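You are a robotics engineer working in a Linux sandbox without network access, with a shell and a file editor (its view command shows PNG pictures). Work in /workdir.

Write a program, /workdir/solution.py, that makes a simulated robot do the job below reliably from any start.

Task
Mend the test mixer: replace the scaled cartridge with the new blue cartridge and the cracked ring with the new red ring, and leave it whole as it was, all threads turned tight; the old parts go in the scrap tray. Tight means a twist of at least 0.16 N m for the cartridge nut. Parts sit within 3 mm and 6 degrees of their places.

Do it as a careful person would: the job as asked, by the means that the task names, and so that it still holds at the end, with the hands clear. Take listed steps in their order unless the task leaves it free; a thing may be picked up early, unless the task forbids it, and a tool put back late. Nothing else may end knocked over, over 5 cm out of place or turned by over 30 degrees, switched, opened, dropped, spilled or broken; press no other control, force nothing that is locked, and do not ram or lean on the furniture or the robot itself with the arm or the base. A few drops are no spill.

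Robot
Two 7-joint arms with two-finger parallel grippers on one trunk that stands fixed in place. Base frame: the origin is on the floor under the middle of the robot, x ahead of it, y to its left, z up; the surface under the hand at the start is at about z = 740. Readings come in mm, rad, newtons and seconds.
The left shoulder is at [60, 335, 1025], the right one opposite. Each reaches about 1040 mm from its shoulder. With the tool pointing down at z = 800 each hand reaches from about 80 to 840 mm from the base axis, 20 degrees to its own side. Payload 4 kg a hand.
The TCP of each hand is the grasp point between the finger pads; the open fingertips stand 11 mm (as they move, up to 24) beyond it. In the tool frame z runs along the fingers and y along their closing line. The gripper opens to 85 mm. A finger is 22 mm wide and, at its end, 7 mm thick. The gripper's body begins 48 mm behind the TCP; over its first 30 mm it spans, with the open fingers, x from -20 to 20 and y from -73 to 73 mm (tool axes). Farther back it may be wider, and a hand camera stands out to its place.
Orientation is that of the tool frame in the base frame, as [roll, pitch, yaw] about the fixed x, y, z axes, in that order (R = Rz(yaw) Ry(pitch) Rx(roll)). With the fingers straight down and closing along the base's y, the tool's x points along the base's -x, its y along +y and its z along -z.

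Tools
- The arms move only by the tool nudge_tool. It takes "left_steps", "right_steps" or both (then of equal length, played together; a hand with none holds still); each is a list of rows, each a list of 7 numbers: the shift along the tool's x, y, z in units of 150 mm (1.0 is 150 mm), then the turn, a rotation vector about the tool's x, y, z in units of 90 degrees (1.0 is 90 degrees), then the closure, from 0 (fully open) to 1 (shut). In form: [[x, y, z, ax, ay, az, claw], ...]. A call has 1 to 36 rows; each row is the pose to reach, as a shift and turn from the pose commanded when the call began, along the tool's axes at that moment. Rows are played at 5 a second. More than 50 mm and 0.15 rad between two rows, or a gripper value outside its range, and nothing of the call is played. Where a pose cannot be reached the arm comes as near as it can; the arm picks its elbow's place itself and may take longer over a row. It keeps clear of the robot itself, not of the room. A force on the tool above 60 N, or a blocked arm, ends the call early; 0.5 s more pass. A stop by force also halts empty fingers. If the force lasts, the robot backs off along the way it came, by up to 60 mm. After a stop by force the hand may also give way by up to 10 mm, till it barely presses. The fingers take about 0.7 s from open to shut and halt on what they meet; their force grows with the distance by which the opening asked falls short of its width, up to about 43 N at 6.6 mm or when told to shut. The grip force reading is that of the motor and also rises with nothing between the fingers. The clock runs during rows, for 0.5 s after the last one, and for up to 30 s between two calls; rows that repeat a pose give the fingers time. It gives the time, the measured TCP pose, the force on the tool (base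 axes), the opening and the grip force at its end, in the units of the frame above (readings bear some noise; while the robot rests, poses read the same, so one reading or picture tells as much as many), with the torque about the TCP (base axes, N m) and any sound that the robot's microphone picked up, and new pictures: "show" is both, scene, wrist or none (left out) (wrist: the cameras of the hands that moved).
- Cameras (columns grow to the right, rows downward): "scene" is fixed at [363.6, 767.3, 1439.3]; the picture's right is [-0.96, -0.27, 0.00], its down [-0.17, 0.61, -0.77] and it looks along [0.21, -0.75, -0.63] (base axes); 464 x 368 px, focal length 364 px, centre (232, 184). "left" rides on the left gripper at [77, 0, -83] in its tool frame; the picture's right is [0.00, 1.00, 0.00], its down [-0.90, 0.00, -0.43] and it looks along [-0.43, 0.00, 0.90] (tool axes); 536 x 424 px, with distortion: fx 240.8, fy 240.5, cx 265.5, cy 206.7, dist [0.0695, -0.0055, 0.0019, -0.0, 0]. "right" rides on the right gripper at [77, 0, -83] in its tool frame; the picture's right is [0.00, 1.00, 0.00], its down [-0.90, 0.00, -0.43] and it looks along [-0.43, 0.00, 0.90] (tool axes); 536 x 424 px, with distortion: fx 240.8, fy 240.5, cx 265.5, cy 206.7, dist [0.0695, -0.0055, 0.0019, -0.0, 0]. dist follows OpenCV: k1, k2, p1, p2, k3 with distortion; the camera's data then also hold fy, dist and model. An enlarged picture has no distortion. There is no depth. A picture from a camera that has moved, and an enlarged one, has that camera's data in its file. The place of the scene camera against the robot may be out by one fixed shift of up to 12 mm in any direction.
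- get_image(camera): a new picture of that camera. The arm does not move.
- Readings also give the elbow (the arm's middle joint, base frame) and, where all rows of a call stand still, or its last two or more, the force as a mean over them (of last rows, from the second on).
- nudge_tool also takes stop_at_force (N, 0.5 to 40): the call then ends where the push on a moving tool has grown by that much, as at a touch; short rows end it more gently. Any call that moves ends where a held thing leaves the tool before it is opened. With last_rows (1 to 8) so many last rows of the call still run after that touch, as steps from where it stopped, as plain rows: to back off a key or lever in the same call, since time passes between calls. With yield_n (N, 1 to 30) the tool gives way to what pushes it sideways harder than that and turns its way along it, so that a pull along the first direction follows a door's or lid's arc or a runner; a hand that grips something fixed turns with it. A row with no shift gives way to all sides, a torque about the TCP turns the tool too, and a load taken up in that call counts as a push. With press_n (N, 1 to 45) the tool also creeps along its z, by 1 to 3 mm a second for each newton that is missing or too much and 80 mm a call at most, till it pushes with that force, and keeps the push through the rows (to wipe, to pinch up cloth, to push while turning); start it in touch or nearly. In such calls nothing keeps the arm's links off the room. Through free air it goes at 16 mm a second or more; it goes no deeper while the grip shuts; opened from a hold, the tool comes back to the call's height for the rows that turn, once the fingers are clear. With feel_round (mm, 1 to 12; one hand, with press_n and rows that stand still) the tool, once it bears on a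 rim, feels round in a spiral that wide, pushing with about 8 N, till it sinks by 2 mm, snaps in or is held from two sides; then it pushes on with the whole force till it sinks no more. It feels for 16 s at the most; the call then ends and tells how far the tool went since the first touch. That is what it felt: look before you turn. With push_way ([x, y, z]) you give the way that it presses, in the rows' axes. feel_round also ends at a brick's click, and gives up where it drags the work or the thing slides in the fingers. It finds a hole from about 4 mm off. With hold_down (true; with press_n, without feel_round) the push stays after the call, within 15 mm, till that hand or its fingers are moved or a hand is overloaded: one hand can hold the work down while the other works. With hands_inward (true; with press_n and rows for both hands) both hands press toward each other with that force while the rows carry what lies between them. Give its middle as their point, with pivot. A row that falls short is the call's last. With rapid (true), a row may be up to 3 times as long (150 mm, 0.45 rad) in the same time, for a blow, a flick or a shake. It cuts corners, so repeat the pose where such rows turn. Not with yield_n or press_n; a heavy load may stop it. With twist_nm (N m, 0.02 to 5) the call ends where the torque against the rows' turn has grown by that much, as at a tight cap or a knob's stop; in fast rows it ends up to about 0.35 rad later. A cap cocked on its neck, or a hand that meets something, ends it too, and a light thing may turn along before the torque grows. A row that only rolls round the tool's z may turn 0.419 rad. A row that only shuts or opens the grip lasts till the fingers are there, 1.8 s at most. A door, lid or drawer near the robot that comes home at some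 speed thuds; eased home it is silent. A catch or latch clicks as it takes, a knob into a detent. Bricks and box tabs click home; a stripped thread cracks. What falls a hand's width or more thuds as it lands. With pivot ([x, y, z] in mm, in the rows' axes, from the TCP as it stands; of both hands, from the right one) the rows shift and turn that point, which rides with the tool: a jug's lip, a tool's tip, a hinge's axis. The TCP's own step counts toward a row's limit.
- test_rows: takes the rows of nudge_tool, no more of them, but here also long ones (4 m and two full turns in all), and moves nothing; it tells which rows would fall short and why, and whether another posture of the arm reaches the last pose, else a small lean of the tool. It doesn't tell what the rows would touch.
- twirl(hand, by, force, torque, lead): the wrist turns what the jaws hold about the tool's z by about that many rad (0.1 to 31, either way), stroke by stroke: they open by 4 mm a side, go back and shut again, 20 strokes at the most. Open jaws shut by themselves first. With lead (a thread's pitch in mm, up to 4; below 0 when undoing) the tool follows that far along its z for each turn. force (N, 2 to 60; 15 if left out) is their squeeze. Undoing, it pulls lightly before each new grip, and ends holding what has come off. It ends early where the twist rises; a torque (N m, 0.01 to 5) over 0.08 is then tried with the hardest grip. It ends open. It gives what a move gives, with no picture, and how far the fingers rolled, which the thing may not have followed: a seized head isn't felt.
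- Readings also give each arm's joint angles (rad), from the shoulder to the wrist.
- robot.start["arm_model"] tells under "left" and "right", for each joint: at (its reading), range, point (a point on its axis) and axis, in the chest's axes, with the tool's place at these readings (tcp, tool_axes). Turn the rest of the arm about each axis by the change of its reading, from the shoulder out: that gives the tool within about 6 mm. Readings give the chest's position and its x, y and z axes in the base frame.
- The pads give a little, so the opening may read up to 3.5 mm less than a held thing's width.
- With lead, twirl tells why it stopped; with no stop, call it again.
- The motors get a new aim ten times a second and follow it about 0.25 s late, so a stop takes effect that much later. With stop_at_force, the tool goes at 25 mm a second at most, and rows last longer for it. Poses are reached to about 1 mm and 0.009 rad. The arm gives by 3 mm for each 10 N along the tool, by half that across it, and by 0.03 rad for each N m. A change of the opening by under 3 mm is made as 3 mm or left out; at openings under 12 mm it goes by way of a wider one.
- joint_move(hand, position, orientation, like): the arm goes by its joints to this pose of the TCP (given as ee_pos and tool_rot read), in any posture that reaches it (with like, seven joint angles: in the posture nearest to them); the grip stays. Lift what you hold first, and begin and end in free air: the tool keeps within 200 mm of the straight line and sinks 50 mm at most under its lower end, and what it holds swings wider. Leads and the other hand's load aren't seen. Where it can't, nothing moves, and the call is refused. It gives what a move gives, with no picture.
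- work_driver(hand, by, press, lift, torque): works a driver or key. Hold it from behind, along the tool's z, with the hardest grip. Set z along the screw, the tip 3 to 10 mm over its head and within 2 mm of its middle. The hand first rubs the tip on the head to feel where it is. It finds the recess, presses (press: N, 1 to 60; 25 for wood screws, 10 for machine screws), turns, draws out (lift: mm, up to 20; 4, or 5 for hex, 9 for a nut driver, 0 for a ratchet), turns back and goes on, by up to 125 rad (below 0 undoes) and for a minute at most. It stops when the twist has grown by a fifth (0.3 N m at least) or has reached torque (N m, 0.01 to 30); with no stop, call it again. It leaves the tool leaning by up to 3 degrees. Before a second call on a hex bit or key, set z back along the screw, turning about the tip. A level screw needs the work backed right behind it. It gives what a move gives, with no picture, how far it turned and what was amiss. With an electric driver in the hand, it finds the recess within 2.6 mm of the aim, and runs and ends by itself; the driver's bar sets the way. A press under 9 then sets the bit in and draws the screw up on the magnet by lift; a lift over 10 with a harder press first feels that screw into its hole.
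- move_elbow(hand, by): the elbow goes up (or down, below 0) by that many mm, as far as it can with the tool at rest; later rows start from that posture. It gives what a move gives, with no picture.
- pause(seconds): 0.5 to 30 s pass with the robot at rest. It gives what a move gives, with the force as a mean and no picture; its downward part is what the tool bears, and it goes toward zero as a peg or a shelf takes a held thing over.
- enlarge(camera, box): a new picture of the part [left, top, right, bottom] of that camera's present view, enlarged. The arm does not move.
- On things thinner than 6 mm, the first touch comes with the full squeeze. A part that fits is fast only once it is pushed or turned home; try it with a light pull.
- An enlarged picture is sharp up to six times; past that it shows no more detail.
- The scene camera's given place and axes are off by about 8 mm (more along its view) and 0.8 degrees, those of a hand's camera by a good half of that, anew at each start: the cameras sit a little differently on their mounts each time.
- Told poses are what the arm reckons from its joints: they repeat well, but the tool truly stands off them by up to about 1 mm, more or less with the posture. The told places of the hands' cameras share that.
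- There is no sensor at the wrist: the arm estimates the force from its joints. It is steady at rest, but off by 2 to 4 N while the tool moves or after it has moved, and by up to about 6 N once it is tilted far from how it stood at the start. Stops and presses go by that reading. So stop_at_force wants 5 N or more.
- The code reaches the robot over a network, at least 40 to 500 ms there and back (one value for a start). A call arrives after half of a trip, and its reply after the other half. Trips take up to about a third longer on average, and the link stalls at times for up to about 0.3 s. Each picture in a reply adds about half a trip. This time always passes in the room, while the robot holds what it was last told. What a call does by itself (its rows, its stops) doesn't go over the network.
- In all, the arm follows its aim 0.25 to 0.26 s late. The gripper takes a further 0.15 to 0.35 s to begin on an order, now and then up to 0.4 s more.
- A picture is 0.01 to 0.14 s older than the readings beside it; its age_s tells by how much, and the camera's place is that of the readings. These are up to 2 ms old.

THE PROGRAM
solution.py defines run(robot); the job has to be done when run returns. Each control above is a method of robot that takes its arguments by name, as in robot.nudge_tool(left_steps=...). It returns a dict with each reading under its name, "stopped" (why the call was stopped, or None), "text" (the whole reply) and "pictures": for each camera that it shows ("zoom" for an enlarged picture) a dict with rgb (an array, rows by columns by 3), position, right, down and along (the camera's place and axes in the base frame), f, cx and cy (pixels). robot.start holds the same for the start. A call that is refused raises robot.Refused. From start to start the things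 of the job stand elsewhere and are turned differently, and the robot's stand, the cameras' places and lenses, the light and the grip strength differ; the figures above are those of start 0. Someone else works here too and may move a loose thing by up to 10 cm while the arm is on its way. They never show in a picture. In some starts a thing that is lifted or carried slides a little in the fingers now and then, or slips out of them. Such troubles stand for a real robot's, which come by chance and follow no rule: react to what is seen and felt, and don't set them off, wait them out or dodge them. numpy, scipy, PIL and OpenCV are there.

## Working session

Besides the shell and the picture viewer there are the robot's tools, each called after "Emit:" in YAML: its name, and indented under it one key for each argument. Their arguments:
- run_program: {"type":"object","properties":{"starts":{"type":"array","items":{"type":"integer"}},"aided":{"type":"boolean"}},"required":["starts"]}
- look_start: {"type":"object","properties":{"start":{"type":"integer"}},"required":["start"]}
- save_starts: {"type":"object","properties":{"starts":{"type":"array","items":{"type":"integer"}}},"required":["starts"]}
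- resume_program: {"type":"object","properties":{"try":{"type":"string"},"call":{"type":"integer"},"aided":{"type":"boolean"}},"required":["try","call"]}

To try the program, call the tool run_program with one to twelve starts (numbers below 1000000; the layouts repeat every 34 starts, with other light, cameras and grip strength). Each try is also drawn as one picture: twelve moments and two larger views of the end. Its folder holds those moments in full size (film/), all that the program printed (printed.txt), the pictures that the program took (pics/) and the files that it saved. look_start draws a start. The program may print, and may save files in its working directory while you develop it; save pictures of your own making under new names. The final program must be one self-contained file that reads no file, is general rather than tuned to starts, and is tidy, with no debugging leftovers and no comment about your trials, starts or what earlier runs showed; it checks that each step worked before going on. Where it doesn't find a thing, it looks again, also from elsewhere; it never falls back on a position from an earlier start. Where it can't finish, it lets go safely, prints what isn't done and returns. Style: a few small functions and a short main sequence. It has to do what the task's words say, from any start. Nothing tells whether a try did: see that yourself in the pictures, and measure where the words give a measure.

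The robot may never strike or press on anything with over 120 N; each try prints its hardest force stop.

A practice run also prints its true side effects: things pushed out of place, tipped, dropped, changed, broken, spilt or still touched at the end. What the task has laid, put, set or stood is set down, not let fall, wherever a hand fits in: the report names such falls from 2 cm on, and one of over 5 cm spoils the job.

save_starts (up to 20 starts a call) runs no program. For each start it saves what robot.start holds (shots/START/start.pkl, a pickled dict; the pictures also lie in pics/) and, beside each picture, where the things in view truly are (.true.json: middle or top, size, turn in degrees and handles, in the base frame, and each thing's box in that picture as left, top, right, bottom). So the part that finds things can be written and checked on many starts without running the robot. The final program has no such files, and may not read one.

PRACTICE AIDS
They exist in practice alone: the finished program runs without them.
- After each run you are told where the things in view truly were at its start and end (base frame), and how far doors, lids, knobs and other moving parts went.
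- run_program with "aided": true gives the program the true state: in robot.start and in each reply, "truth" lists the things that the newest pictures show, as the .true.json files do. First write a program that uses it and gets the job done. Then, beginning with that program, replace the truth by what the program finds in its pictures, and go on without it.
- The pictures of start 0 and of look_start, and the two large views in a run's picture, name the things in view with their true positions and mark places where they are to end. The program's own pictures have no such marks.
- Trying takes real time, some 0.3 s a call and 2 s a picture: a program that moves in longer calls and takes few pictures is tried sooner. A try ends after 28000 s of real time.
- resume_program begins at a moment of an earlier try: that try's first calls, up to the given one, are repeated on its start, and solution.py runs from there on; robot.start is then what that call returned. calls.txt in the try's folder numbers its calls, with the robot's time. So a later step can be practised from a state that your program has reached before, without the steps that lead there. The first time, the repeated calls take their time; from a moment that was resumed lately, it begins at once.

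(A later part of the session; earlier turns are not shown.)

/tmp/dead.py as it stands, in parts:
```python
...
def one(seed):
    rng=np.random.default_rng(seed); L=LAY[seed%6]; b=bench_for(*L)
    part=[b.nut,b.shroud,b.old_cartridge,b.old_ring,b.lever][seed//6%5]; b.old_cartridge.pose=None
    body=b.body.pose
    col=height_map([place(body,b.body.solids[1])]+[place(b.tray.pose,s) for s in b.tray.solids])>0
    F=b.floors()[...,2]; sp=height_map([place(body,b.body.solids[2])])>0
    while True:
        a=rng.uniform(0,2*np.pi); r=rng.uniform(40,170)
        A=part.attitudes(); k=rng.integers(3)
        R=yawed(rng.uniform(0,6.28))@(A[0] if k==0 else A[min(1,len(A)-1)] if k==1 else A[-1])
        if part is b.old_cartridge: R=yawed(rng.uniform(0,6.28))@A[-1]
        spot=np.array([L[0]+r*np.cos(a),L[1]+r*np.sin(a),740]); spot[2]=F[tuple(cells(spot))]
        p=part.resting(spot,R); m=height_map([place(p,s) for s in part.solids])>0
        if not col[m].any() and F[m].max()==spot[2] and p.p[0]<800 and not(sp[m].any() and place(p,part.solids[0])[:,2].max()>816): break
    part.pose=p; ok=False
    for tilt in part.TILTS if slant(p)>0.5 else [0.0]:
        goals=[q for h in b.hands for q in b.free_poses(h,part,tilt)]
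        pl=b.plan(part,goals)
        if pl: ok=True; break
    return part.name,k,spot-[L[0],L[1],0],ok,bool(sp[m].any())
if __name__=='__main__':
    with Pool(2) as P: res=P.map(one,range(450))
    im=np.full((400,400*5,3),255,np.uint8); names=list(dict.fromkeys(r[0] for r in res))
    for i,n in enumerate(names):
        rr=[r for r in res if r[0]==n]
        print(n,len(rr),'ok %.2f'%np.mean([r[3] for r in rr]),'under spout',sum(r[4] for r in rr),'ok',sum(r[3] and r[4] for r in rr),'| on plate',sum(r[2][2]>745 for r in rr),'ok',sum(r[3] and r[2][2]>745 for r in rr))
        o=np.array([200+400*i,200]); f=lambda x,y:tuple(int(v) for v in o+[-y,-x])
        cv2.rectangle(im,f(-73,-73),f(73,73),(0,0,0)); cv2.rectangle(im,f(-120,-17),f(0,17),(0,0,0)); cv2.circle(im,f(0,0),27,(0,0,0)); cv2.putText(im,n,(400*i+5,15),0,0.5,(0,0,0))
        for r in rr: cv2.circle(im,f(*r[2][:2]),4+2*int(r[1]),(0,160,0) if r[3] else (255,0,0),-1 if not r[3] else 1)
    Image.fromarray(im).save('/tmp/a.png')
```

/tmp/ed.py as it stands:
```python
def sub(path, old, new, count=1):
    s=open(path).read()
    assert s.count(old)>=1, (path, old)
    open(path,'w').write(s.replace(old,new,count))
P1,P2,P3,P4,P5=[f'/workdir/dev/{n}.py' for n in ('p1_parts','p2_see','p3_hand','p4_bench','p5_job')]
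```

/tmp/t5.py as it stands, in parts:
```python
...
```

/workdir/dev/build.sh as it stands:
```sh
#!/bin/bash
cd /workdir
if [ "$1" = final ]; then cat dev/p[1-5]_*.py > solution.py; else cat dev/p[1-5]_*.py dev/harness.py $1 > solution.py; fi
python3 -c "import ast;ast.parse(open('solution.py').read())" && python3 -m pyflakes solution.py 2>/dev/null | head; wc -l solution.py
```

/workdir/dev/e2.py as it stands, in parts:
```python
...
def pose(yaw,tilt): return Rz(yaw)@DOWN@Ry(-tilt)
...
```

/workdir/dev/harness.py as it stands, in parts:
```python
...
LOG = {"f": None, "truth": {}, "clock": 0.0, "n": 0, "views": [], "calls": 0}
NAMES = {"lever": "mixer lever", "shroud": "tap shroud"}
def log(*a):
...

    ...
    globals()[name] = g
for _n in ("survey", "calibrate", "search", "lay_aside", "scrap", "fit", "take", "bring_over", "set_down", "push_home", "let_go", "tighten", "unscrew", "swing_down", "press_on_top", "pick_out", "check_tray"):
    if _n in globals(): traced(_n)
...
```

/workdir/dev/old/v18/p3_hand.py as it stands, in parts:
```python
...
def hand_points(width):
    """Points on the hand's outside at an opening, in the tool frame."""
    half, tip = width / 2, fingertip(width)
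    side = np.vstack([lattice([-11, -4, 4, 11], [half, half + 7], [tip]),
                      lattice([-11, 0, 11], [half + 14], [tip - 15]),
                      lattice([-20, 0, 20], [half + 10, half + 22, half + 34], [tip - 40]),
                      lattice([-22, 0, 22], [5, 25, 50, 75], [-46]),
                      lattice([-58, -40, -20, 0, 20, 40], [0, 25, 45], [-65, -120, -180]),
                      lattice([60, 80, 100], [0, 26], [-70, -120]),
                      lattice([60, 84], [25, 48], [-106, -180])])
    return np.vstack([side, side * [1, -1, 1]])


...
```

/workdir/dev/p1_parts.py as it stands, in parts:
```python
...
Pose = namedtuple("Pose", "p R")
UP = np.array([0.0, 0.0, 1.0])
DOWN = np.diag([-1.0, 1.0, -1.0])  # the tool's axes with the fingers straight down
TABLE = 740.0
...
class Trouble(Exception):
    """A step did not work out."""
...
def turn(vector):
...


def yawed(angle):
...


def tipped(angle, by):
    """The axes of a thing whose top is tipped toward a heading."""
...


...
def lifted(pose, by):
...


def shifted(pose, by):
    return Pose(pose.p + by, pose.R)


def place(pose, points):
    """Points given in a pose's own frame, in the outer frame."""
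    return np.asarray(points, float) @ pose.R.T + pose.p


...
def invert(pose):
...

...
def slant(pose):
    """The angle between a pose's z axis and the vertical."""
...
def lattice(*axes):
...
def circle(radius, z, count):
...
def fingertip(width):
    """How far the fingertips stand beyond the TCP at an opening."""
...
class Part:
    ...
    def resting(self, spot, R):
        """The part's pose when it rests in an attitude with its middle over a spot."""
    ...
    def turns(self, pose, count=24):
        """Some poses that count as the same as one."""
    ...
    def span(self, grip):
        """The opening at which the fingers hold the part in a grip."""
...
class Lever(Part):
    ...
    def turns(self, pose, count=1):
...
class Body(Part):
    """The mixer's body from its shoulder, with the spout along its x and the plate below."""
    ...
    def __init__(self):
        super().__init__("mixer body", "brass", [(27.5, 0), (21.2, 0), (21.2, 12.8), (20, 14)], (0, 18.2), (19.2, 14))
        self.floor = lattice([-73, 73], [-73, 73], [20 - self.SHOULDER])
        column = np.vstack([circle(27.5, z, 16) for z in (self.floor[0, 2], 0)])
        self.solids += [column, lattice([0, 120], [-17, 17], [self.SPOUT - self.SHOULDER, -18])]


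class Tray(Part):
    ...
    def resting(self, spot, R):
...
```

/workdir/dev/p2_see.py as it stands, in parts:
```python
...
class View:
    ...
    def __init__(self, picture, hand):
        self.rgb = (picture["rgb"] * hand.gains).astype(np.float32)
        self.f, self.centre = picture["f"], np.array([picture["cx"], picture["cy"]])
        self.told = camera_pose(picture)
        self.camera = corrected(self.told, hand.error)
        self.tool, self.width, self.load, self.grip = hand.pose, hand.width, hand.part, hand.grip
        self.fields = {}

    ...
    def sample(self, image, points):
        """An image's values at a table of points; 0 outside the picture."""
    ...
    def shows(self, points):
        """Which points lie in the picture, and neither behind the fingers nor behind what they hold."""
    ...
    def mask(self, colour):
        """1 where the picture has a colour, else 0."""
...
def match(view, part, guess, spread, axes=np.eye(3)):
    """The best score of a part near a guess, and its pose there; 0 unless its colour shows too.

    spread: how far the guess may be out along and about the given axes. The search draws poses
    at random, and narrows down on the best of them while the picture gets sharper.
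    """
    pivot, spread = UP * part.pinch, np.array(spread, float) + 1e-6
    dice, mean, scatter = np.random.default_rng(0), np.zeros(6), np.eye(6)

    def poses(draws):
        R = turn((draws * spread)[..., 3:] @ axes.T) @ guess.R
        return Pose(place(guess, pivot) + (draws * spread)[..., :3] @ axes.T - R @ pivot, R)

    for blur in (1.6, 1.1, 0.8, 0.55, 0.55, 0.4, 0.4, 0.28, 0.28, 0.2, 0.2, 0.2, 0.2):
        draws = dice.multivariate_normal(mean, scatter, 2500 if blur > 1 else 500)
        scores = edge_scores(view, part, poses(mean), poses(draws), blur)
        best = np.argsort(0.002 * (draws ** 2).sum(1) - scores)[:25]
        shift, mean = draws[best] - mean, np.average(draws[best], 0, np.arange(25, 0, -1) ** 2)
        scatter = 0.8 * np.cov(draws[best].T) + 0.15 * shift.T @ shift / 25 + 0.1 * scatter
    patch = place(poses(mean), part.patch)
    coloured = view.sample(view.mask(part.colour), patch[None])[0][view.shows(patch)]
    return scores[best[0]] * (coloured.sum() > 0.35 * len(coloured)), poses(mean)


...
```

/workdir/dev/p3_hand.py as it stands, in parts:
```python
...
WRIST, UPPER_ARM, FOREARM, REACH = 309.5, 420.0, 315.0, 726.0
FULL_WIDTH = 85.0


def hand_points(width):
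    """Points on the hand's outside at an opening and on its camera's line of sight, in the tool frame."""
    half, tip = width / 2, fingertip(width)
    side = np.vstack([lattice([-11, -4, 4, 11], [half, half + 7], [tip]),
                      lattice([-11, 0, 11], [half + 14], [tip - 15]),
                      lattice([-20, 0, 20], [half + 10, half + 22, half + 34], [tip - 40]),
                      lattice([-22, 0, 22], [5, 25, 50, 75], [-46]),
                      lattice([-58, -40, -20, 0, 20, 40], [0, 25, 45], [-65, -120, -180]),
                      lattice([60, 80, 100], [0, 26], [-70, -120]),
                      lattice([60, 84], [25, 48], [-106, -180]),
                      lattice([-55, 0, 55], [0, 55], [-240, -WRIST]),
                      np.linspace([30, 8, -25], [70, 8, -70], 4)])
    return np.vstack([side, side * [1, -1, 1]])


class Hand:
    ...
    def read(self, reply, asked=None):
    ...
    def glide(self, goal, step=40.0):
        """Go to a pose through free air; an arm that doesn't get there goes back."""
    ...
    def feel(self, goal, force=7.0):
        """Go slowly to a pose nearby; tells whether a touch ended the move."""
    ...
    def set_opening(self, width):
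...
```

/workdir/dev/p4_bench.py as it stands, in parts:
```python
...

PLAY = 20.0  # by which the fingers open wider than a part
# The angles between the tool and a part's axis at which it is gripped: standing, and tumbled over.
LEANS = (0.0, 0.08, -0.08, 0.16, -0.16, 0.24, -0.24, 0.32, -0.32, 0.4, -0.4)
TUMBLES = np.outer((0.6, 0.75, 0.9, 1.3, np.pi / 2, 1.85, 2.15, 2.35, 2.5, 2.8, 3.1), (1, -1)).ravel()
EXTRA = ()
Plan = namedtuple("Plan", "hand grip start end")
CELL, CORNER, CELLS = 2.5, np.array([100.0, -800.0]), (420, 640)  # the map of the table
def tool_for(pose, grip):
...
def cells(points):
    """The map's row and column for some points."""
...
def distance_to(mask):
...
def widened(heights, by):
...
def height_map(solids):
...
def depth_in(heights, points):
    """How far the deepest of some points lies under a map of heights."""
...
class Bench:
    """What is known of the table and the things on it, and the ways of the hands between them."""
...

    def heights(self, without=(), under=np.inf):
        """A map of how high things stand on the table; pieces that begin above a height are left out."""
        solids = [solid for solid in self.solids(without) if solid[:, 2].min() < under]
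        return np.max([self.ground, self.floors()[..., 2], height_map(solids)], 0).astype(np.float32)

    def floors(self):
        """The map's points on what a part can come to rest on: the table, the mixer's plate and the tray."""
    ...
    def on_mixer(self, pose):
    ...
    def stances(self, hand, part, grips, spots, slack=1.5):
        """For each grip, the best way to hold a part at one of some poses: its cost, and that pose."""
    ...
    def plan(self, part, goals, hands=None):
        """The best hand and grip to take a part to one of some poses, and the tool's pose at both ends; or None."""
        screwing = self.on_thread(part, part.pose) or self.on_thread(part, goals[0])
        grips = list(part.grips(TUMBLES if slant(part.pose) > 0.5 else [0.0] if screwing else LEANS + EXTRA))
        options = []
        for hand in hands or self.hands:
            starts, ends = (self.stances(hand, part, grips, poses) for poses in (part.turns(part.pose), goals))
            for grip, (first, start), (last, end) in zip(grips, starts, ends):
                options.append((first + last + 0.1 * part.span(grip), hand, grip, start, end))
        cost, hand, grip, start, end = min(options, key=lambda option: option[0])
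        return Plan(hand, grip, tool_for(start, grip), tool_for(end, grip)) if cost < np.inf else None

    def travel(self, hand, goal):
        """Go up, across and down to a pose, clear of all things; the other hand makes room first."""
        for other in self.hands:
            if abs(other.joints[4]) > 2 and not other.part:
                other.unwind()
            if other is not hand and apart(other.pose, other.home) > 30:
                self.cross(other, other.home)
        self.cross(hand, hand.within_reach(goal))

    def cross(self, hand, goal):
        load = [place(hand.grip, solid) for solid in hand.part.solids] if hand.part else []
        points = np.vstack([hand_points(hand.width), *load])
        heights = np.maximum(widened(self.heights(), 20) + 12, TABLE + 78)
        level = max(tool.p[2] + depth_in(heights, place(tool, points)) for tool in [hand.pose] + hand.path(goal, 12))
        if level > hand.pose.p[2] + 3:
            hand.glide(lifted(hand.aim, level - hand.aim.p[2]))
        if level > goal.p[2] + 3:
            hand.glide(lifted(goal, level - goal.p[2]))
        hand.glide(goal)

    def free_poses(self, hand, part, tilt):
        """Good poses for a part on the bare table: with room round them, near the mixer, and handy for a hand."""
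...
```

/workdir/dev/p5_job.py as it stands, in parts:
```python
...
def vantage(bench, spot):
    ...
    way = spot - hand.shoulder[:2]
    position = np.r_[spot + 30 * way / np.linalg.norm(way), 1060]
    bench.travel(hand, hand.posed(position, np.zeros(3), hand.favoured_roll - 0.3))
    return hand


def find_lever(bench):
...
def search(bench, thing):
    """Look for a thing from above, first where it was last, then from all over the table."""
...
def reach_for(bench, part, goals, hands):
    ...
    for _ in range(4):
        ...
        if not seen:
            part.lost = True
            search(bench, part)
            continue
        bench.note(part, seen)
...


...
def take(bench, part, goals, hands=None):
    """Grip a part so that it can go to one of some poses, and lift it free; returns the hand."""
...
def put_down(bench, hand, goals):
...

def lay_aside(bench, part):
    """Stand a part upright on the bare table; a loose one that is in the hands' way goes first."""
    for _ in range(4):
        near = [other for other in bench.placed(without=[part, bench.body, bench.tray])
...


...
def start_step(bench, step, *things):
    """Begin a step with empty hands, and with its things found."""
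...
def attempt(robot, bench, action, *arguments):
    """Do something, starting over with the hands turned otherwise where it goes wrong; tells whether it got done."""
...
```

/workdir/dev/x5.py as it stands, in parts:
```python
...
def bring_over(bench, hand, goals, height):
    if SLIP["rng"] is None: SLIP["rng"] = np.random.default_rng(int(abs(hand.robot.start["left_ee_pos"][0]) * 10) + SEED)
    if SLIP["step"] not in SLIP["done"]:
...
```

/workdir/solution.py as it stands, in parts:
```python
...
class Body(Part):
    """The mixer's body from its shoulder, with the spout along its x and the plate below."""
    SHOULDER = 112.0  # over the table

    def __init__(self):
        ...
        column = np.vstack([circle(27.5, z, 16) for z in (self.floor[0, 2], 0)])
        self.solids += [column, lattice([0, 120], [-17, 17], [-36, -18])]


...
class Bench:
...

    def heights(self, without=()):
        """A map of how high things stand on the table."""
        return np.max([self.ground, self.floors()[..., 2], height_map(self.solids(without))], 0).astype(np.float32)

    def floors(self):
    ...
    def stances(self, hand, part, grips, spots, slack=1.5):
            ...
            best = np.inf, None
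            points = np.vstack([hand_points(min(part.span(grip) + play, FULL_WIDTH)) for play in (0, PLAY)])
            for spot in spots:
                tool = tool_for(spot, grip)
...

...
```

```bash
cd /workdir && pkill -f dead2.py; cat > /tmp/e5.py <<'EOF'
exec(open('/tmp/ed.py').read())
s=open(P4).read()
a=s.index('        options = []\n        for hand in hands or self.hands:'); b=s.index('    def travel(')
s=s[:a]+'''        options = [(np.inf, None)]
        for hand in hands or self.hands:
            starts = self.stances(hand, part, grips, part.turns(part.pose))
            holds = [(cost, grip, start) for grip, (cost, start) in zip(grips, starts) if start]
            ends = self.stances(hand, part, [grip for _, grip, _ in holds], goals)
            options += [(first + last + 0.1 * part.span(grip), Plan(hand, grip, tool_for(start, grip), tool_for(end, grip)))
                        for (first, grip, start), (last, end) in zip(holds, ends) if end]
        return min(options, key=lambda option: option[0])[1]

'''+s[b:]
open(P4,'w').write(s)
EOF
python3 /tmp/e5.py; export OMP_NUM_THREADS=1 OPENBLAS_NUM_THREADS=1; time python3 /tmp/dead2.py
```

```text
cartridge nut 90 [86, 1, 0, 0, 3] under spout [7, 1, 0, 0, 1]
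shroud 90 [80, 0, 0, 2, 8] under spout [10, 0, 0, 1, 6]
scaled cartridge 90 [77, 0, 0, 2, 11] under spout [9, 0, 0, 0, 5]
cracked ring 90 [84, 0, 0, 2, 4] under spout [1, 0, 0, 2, 0]
lever 90 [58, 2, 3, 2, 25] under spout [12, 2, 0, 0, 8]
real	2m43.473s
user	4m54.056s
sys	0m23.010s
```

View /tmp/a.png

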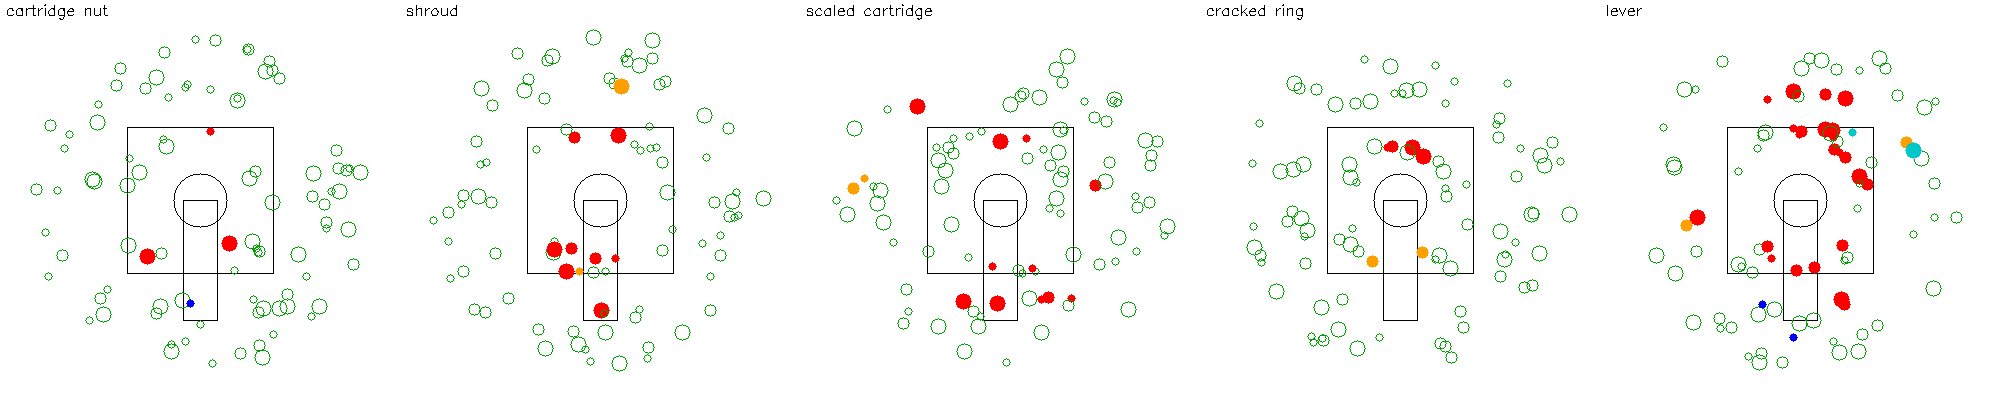

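```bash
cd /workdir && cp dev/old/v28/p[1-5]_*.py dev/ && python3 /tmp/e5.py && cat > /tmp/e6.py <<'EOF'
exec(open('/tmp/ed.py').read())
sub(P1,'''def place(pose, points):''','''def shifted(pose, by):
    return Pose(pose.p + by, pose.R)


def place(pose, points):''')
sub(P1,'''    SHOULDER = 112.0  # over the table
''','''    SHOULDER, SPOUT = 112.0, 76.0  # heights over the table: of the shoulder, and of the spout's underside
''')
sub(P1,'''lattice([0, 120], [-17, 17], [-36, -18])]''','''lattice([0, 120], [-17, 17], [self.SPOUT - self.SHOULDER, -18])]''')
sub(P4,'''    def heights(self, without=()):
        """A map of how high things stand on the table."""
        return np.max([self.ground, self.floors()[..., 2], height_map(self.solids(without))], 0).astype(np.float32)
''','''    def heights(self, without=(), under=np.inf):
        """A map of how high things stand on the table; pieces that begin above a height are left out."""
        solids = [solid for solid in self.solids(without) if solid[:, 2].min() < under]
        return np.max([self.ground, self.floors()[..., 2], height_map(solids)], 0).astype(np.float32)
''')
sub(P4,'''        screwing = self.on''','''        covered = depth_in(self.heights(without=[part]), place(part.pose, np.vstack(part.solids))) > Body.SPOUT - 10
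        if covered and not self.on_mixer(part.pose):
            return None
        screwing = self.on''')
sub(P4,'''    def travel(self, hand, goal):''','''    def pushes(self, part):
        """The level strokes of the fingertips that push a part: their worth, the hand, and the tool at both ends."""
        roof, fingers = TABLE + Body.SPOUT - 4, hand_points(FORK)
        whole, low = self.heights([part]), self.heights([part], roof)
        middle, outline = place(part.pose, part.middle), place(part.pose, part.solids[0])
        blocked, room = distance_to(low > middle[2] - 3), distance_to(whole > TABLE + 25)
        whole, low = widened(whole, 4), widened(low, 3)
        for angle, length in itertools.product(np.arange(16) * np.pi / 8, (40, 65, 90)):
            way = yawed(angle)[:, 0]
            stroke = np.linspace(0, length, 8)[:, None] * way
            if blocked[tuple(cells(middle + stroke[2:]).T)].min() < part.radius - 4:
                continue
            worth = min(room[tuple(cells(middle + stroke[-1] - 15 * way))], 110) - 0.2 * max(middle[0] + stroke[-1, 0] - 650, 0)
            tips = middle + way * (((outline - middle) @ way).min() - 16)
            for side, pitch, flip in itertools.product((0, 0.4, -0.4), (0, 0.4, -0.4, -0.8), (0, np.pi)):
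                R = yawed(angle) @ turn([side, pitch, 0]) @ yawed(flip) @ DOWN
                points = tips + (fingers - UP * fingertip(FORK)) @ R.T
                swept = np.vstack(points + stroke[:, None])
                lift = UP * (depth_in(low, swept) + 3)
                free = np.vstack([points, swept[(swept + lift)[:, 2] > roof]]) + lift
                if (points + lift)[:, 2].min() < middle[2] + 5 and depth_in(whole, free) < 0:
                    start = Pose(tips + lift - fingertip(FORK) * R[:, 2], R)
                    for hand in self.hands:
                        strain = hand.strain(lifted(start, 40)) + hand.strain(shifted(start, stroke[-1]))
                        yield worth - strain, hand, start, shifted(start, stroke[-1])

    def travel(self, hand, goal):''')
sub(P4,'''PLAY = 20.0  # by which the fingers open wider than a part
''','''PLAY = 20.0  # by which the fingers open wider than a part
FORK = 14.0  # the opening at which the two fingertips push a round part
''')
EOF
python3 /tmp/e6.py; python3 - <<'EOF'
s=open('/tmp/dead.py').read()
a=s.index("    part.pose=p; ok=False"); 
s=s[:a]+'''    part.pose=p
    G={tilt:[q for h in b.hands for q in b.free_poses(h,part,tilt)] for tilt in (part.TILTS if slant(p)>0.5 else [0.0])}
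    level=9; trail=[spot-[L[0],L[1],0]]
    for i in range(4):
        if any(b.plan(part,g) for g in G.values()): level=i; break
        w,h,s,e=max(b.pushes(part),key=lambda o:o[0],default=(-np.inf,)*4)
        if w==-np.inf: break
        d=e.p-s.p; d*=1-8/np.linalg.norm(d); sp2=spot+d; sp2[2]=F[tuple(cells(sp2))]
        for _ in range(30):
            q=part.resting(sp2,R)
            if sp2[2]>745 or F[height_map([place(q,part.solids[0])])>0].max()<745: break
            sp2=sp2+2*d/np.linalg.norm(d)
        spot=sp2; part.pose=q; trail.append(spot-[L[0],L[1],0])
    return part.name,k,trail,level,bool(sp[m].any()),seed
if __name__=='__main__':
    with Pool(2) as P: res=P.map(one,range(450),5)
    pickle.dump(res,open('/tmp/dead.pkl','wb'))
    im=np.full((400,400*5,3),255,np.uint8); names=list(dict.fromkeys(r[0] for r in res))
    for i,n in enumerate(names):
        rr=[r for r in res if r[0]==n]
        print(n,len(rr),[sum(r[3]==l for r in rr) for l in (0,1,2,3,9)],'under spout',[sum(r[3]==l and r[4] for r in rr) for l in (0,1,2,3,9)],[r[5] for r in rr if r[3]==9])
        o=np.array([200+400*i,200]); f=lambda x,y:tuple(int(v) for v in o+[-y,-x])
        cv2.rectangle(im,f(-73,-73),f(73,73),(0,0,0)); cv2.rectangle(im,f(-120,-17),f(0,17),(0,0,0)); cv2.circle(im,f(0,0),27,(0,0,0)); cv2.putText(im,n,(400*i+5,15),0,0.5,(0,0,0))
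        for r in rr:
            c={0:(0,160,0),1:(0,0,255),2:(0,200,200),3:(255,160,0),9:(255,0,0)}[r[3]]
            if r[3]: cv2.circle(im,f(*r[2][0][:2]),4+2*int(r[1]),c,-1)
            for p,q in zip(r[2],r[2][1:]): cv2.arrowedLine(im,f(*p[:2]),f(*q[:2]),c,1)
    Image.fromarray(im).save('/tmp/a.png')
'''
open('/tmp/dead3.py','w').write(s)
EOF
export OMP_NUM_THREADS=1 OPENBLAS_NUM_THREADS=1; time python3 /tmp/dead3.py
```

```text
cartridge nut 90 [78, 4, 3, 0, 5] under spout [0, 2, 2, 0, 5] [151, 212, 245, 301, 392]
shroud 90 [70, 7, 2, 1, 10] under spout [0, 5, 1, 1, 10] [38, 39, 67, 189, 221, 277, 337, 369, 396, 426]
scaled cartridge 90 [69, 8, 4, 1, 8] under spout [1, 1, 4, 0, 8] [135, 193, 224, 225, 252, 254, 432, 435]
cracked ring 90 [83, 0, 0, 0, 7] under spout [0, 0, 0, 0, 3] [79, 80, 81, 142, 228, 378, 379]
lever 90 [48, 12, 12, 3, 15] under spout [2, 3, 4, 1, 12] [25, 26, 86, 87, 117, 145, 175, 237, 265, 295, 354, 358, 418, 444, 445]
real	2m0.766s
user	3m39.641s
sys	0m14.673s
```

View /tmp/a.png

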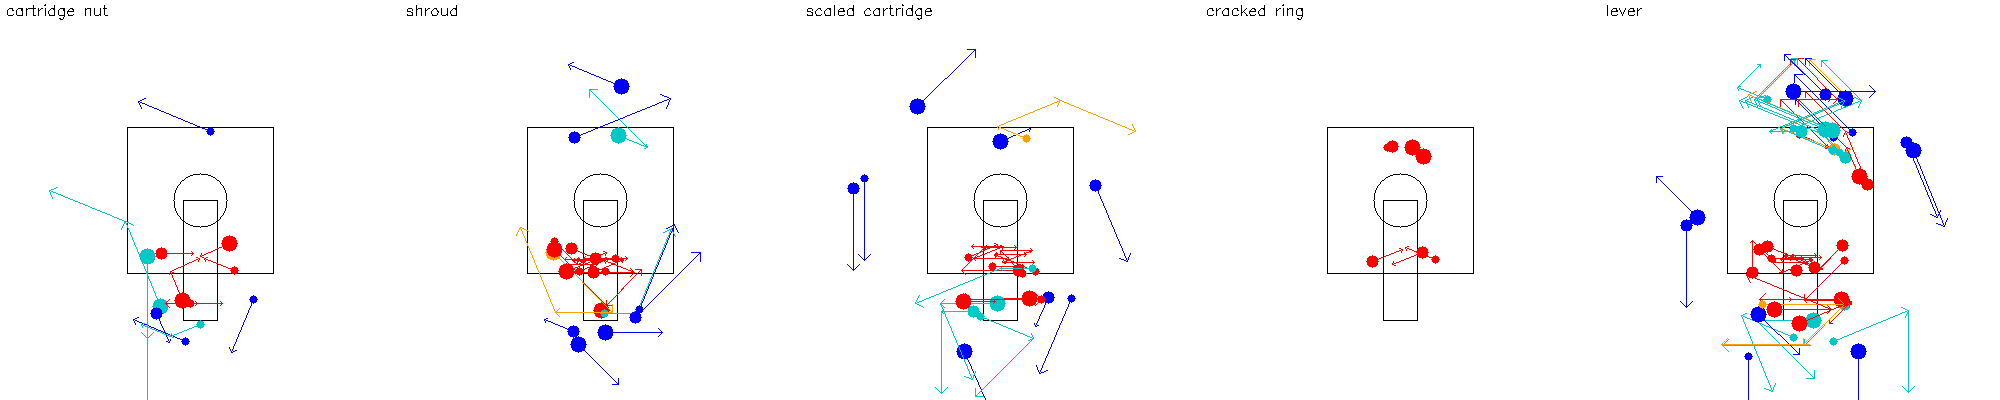

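```bash
cd /workdir && cat > /tmp/e7.py <<'EOF'
exec(open('/tmp/ed.py').read())
sub(P3,'''    """Points on the hand's outside at an opening and on its camera's line of sight, in the tool frame."""''','''    """Points on the hand's outside at an opening, in the tool frame."""''')
sub(P3,'''[-240, -WRIST]),
                      np.linspace([30, 8, -25], [70, 8, -70], 4)])''','''[-240, -WRIST])])''')
sub(P3,'''FULL_WIDTH = 85.0
''','''FULL_WIDTH = 85.0
SIGHT_LINE = np.vstack([np.linspace([30, y, -25], [70, y, -70], 4) for y in (-8, 8)])  # from the camera to the fingers
''')
sub(P4,'''            points = np.vstack([hand_points(min(part.span(grip) + play, FULL_WIDTH)) for play in (0, PLAY)])
''','''            span = part.span(grip)
            points = np.vstack([hand_points(span), hand_points(min(span + PLAY, FULL_WIDTH)), SIGHT_LINE])
''')
sub(P4,'''np.vstack([hand_points(hand.width), *load])''','''np.vstack([hand_points(hand.width), SIGHT_LINE, *load])''')
sub(P4,'''FORK = 14.0  # the opening at which the two fingertips push a round part
''','')
s=open(P4).read()
a=s.index('    def pushes('); b=s.index('    def travel(')
s=s[:a]+'''    def pushes(self, part):
        """The level strokes of shut fingers that push a part: their worth, the hand, and the tool at both ends."""
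        roof, fingers = TABLE + Body.SPOUT - 4, hand_points(0)
        whole, low = self.heights([part]), self.heights([part], roof)
        middle, outline = place(part.pose, part.middle), place(part.pose, part.solids[0])
        blocked, room = distance_to(low > middle[2] - 3), distance_to(whole > TABLE + 25)
        whole, low = widened(whole, 3), widened(low, 3)
        attitudes = [tipped(a, tilt) @ yawed(roll) @ DOWN
                     for a, tilt, roll in lattice(np.arange(12) * np.pi / 6, (0.1, 0.45, 0.8, 0.95), (0, np.pi / 2, np.pi))]
        for angle, length in itertools.product(np.arange(16) * np.pi / 8, (40, 55, 70, 90)):
            way = yawed(angle)[:, 0]
            stroke = np.linspace(0, length, 8)[:, None] * way
            if blocked[tuple(cells(middle + stroke[2:]).T)].min() < part.radius - 4:
                continue
            end = middle + stroke[-1]
            worth = min(room[tuple(cells(end - 15 * way))], 110) - 0.2 * max(end[0] - 650, 0)
            tips = middle + way * (((outline - middle) @ way).min() - 16)
            for R in attitudes:
                start = Pose(tips - fingertip(0) * R[:, 2], R)
                swept = place(start, fingers) + stroke[:, None]
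                lift = depth_in(low, np.vstack(swept)) + 2.5
                start, swept = lifted(start, lift), swept + UP * lift
                if swept[..., 2].min() < middle[2] + 5 and depth_in(whole, np.vstack([swept[0], swept[swept[..., 2] > roof]])) < 0:
                    for hand in self.hands:
                        strain = hand.strain(lifted(start, 40)) + hand.strain(shifted(start, stroke[-1]))
                        yield worth - strain, hand, start, shifted(start, stroke[-1])

'''+s[b:]
open(P4,'w').write(s)
EOF
python3 /tmp/e7.py; export OMP_NUM_THREADS=1 OPENBLAS_NUM_THREADS=1; time python3 /tmp/dead3.py
```

```text
cartridge nut 90 [78, 11, 0, 1, 0] under spout [0, 8, 0, 1, 0] []
shroud 90 [70, 14, 6, 0, 0] under spout [0, 11, 6, 0, 0] []
scaled cartridge 90 [69, 19, 2, 0, 0] under spout [1, 11, 2, 0, 0] []
cracked ring 90 [83, 5, 2, 0, 0] under spout [0, 1, 2, 0, 0] []
lever 90 [48, 33, 9, 0, 0] under spout [2, 15, 5, 0, 0] []
real	3m5.624s
user	5m44.584s
sys	0m14.097s
```

View /tmp/a.png

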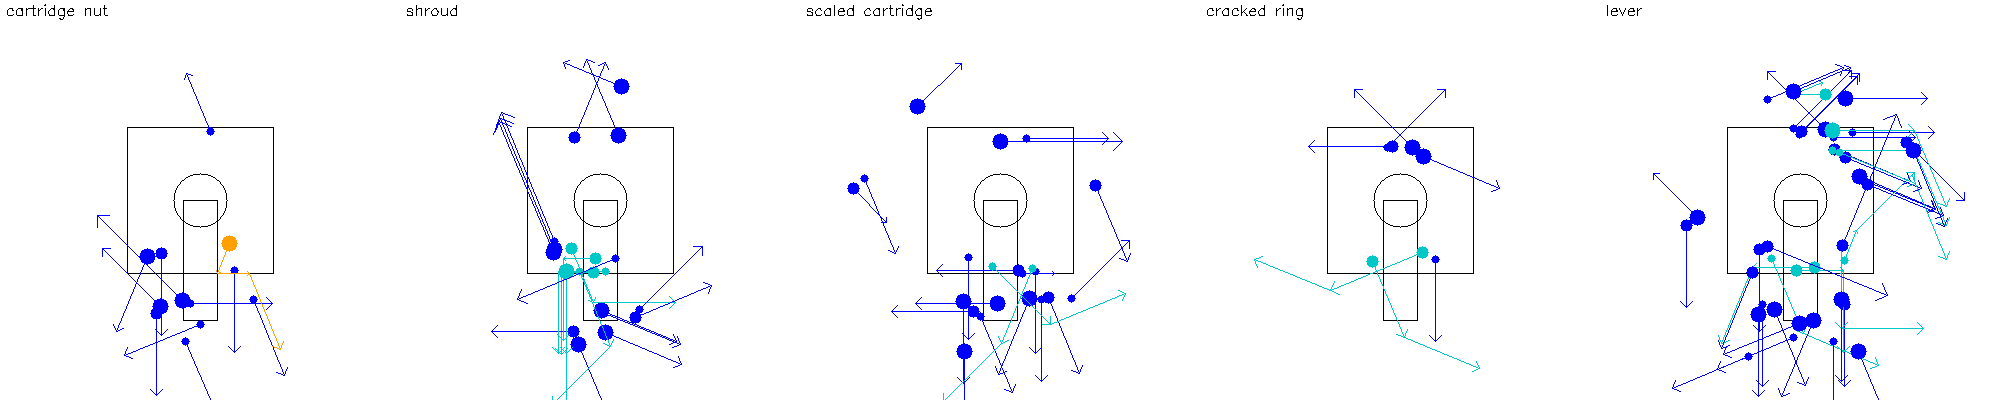

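```bash
cd /workdir && cat > /tmp/e8.py <<'EOF'
exec(open('/tmp/ed.py').read())
s=open(P4).read()
a=s.index('    def pushes('); b=s.index('    def travel(')
s=s[:a]+'''    def pushes(self, part):
        """The level strokes of shut fingers that push a part: their cost, the hand, and the tool at both ends."""
        roof, fingers = TABLE + Body.SPOUT - 4, hand_points(0)
        whole, low = self.heights([part]), self.heights([part], under=roof)
        middle, outline = place(part.pose, part.middle), place(part.pose, part.solids[0])
        gangway, room = distance_to(low > middle[2] - 3), distance_to(whole > TABLE + 25)
        whole, low = widened(whole, 3), widened(low, 3)
        for angle, length in itertools.product(np.arange(16) * np.pi / 8, (40, 55, 70, 90)):
            way = yawed(angle)[:, 0]
            stroke, end = np.linspace(0, length, 8)[:, None] * way, middle + (length - 15) * way
            if gangway[tuple(cells(middle + stroke[2:]).T)].min() < part.radius - 4:
                continue
            cost = 0.1 * max(end[0] - 650, 0) - 0.5 * min(room[tuple(cells(end))], 110)
            for R in PUSHING:
                start = Pose(middle + way * (((outline - middle) @ way).min() - 16) - fingertip(0) * R[:, 2], R)
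                start = lifted(start, depth_in(low, np.vstack(place(start, fingers) + stroke[:, None])) + 2.5)
                swept, stop = place(start, fingers) + stroke[:, None], shifted(start, stroke[-1])
                clear = depth_in(whole, swept[0]) < 0 and depth_in(whole, swept[swept[..., 2] > roof]) < -8
                for hand in self.hands if clear and swept[..., 2].min() < middle[2] + 5 else ():
                    yield cost + hand.strain(lifted(start, 40)) + hand.strain(stop), hand, start, stop

'''+s[b:]
open(P4,'w').write(s)
sub(P4,'''Plan = namedtuple''','''PUSHING = [tipped(a, tilt) @ yawed(roll) @ DOWN  # the tool's axes for a push
           for a, tilt, roll in lattice(np.arange(12) * np.pi / 6, (0.1, 0.45, 0.8, 0.95), (0, np.pi / 2, np.pi))]
Plan = namedtuple''')
sub(P5,'''def lay_aside(bench, part):
    """Stand a part upright on the bare table; a loose one that is in the hands' way goes first."""
    for _ in range(4):''','''def push_out(bench, part):
    """Push a part that no hand can take toward open table, and find it again."""
    cost, hand, start, stop = min([(np.inf, None, None, None), *bench.pushes(part)], key=lambda option: option[0])
    if cost < np.inf:
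        hand.set_opening(0)
        bench.travel(hand, lifted(start, 40))
        part.lost = True
        if not hand.feel(start):
            hand.feel(stop, 10)
            hand.glide(start, 15)
    search(bench, part)


def lay_aside(bench, part):
    """Stand a part upright on the bare table; a loose one that is in the hands' way goes first."""
    for _ in range(5):''')
sub(P5,'''            break
    part.lost = True
    raise Trouble(f"the {part.name} can't be stood''','''            push_out(bench, part)
    raise Trouble(f"the {part.name} can't be stood''')
sub(P5,'''hand.favoured_roll - 0.3))
''','''hand.favoured_roll - 0.3))
    if not hand.part and hand.opening < FULL_WIDTH:
        hand.set_opening(FULL_WIDTH)
''')
sub(P2,'''        self.f, self.centre = picture''','''        self.glare = (picture["rgb"][..., :2] > 240).all(-1).astype(np.float32)
        self.f, self.centre = picture''')
sub(P2,'''    coloured = view.sample(view.mask(part.colour), patch[None])[0][view.shows(patch)]
''','''    coloured = view.sample(np.maximum(view.mask(part.colour), view.glare), patch[None])[0][view.shows(patch)]
''')
sub(P2,'0 unless its colour shows too.','0 unless its colour or a glare shows too.')
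sub('/workdir/dev/harness.py','"check_tray")','"check_tray", "push_out")')
EOF
python3 /tmp/e8.py; python3 /tmp/t5.py; cat > dev/x6.py <<'EOF'


def _run(robot):
    """push parts into dead zones, then recover them"""
    bench = Bench(robot)
    rng = np.random.default_rng(int(abs(robot.start["left_ee_pos"][0]) * 10) + SEED)
    attempt(robot, bench, survey)
    for part in [bench.lever, bench.shroud, [bench.new_cartridge, bench.new_ring][int(rng.random() < 0.3)]]:
        side = rng.choice([-1, 1])
        put, target = [((104, 80), (104, 0)), ((104, 80), (104, 10)), ((42, 62), (50, 15)), ((-48, 50), (-56, 0))][rng.integers(4)]
        if part is bench.new_ring and put[0] == 104: put = (92, 70); target = (92, 0)
        lie = part is not bench.lever and part is not bench.new_ring and put[0] == 104 and rng.random() < 0.6
        at = lambda xy: place(bench.body.pose, [xy[0], side * xy[1], 0])
        def lay(bench):
            global LEANS
            spot = at(put); spot[2] = bench.floors()[tuple(cells(spot))][2]
            if bench.on_mixer(part.pose) and lie: lay_aside(bench, part)
            H = bench.heights([part], 810)
            goals = [q for a in rng.permutation(12) * np.pi / 6 for q in part.turns(part.resting(spot, tipped(a, np.pi / 2 * lie)), 2 if lie else 1)]
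            goals = [q for q in goals if depth_in(H, place(q, np.vstack(part.solids))) < 1]
            keep = LEANS
            if lie: LEANS = (0.75, -0.75, 0.9, -0.9)
            try: hand = take(bench, part, goals)
            finally: LEANS = keep
            put_down(bench, hand, goals)
            m = place(part.pose, part.middle)
            def miss(o):
                d = o[3].p - o[2].p
                return np.linalg.norm((m + d * (1 - 8 / np.linalg.norm(d)) - at(target))[:2]) + (o[0] == np.inf) * 1e3
            o = min(bench.pushes(part), key=miss)
            bench.pushes = lambda part: [o]
            try: push_out(bench, part)
            finally: del bench.pushes
        try:
            start_step(bench, lay)
        except (Trouble, ValueError, IndexError) as t: print("setup:", t)
        rel = lambda: np.round(place(invert(bench.body.pose), LOG["truth"][NAMES.get(part.name, part.name)]["centre"]))
        a = rel(); log("RECOVER", part.name)
        n0 = open("log.txt").read().count("push_out")
        ok = attempt(robot, bench, start_step, lay_aside, part)
        print("OK" if ok else "FAILED", part.name, "lying" * bool(lie), a, "pushes", open("log.txt").read().count("push_out") - n0, "->", rel())
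SEED = 0
EOF
dev/build.sh dev/x6.py
```

```text
0.6438912468211735 171
[0.81 0.85 0.93]
1445 solution.py
```

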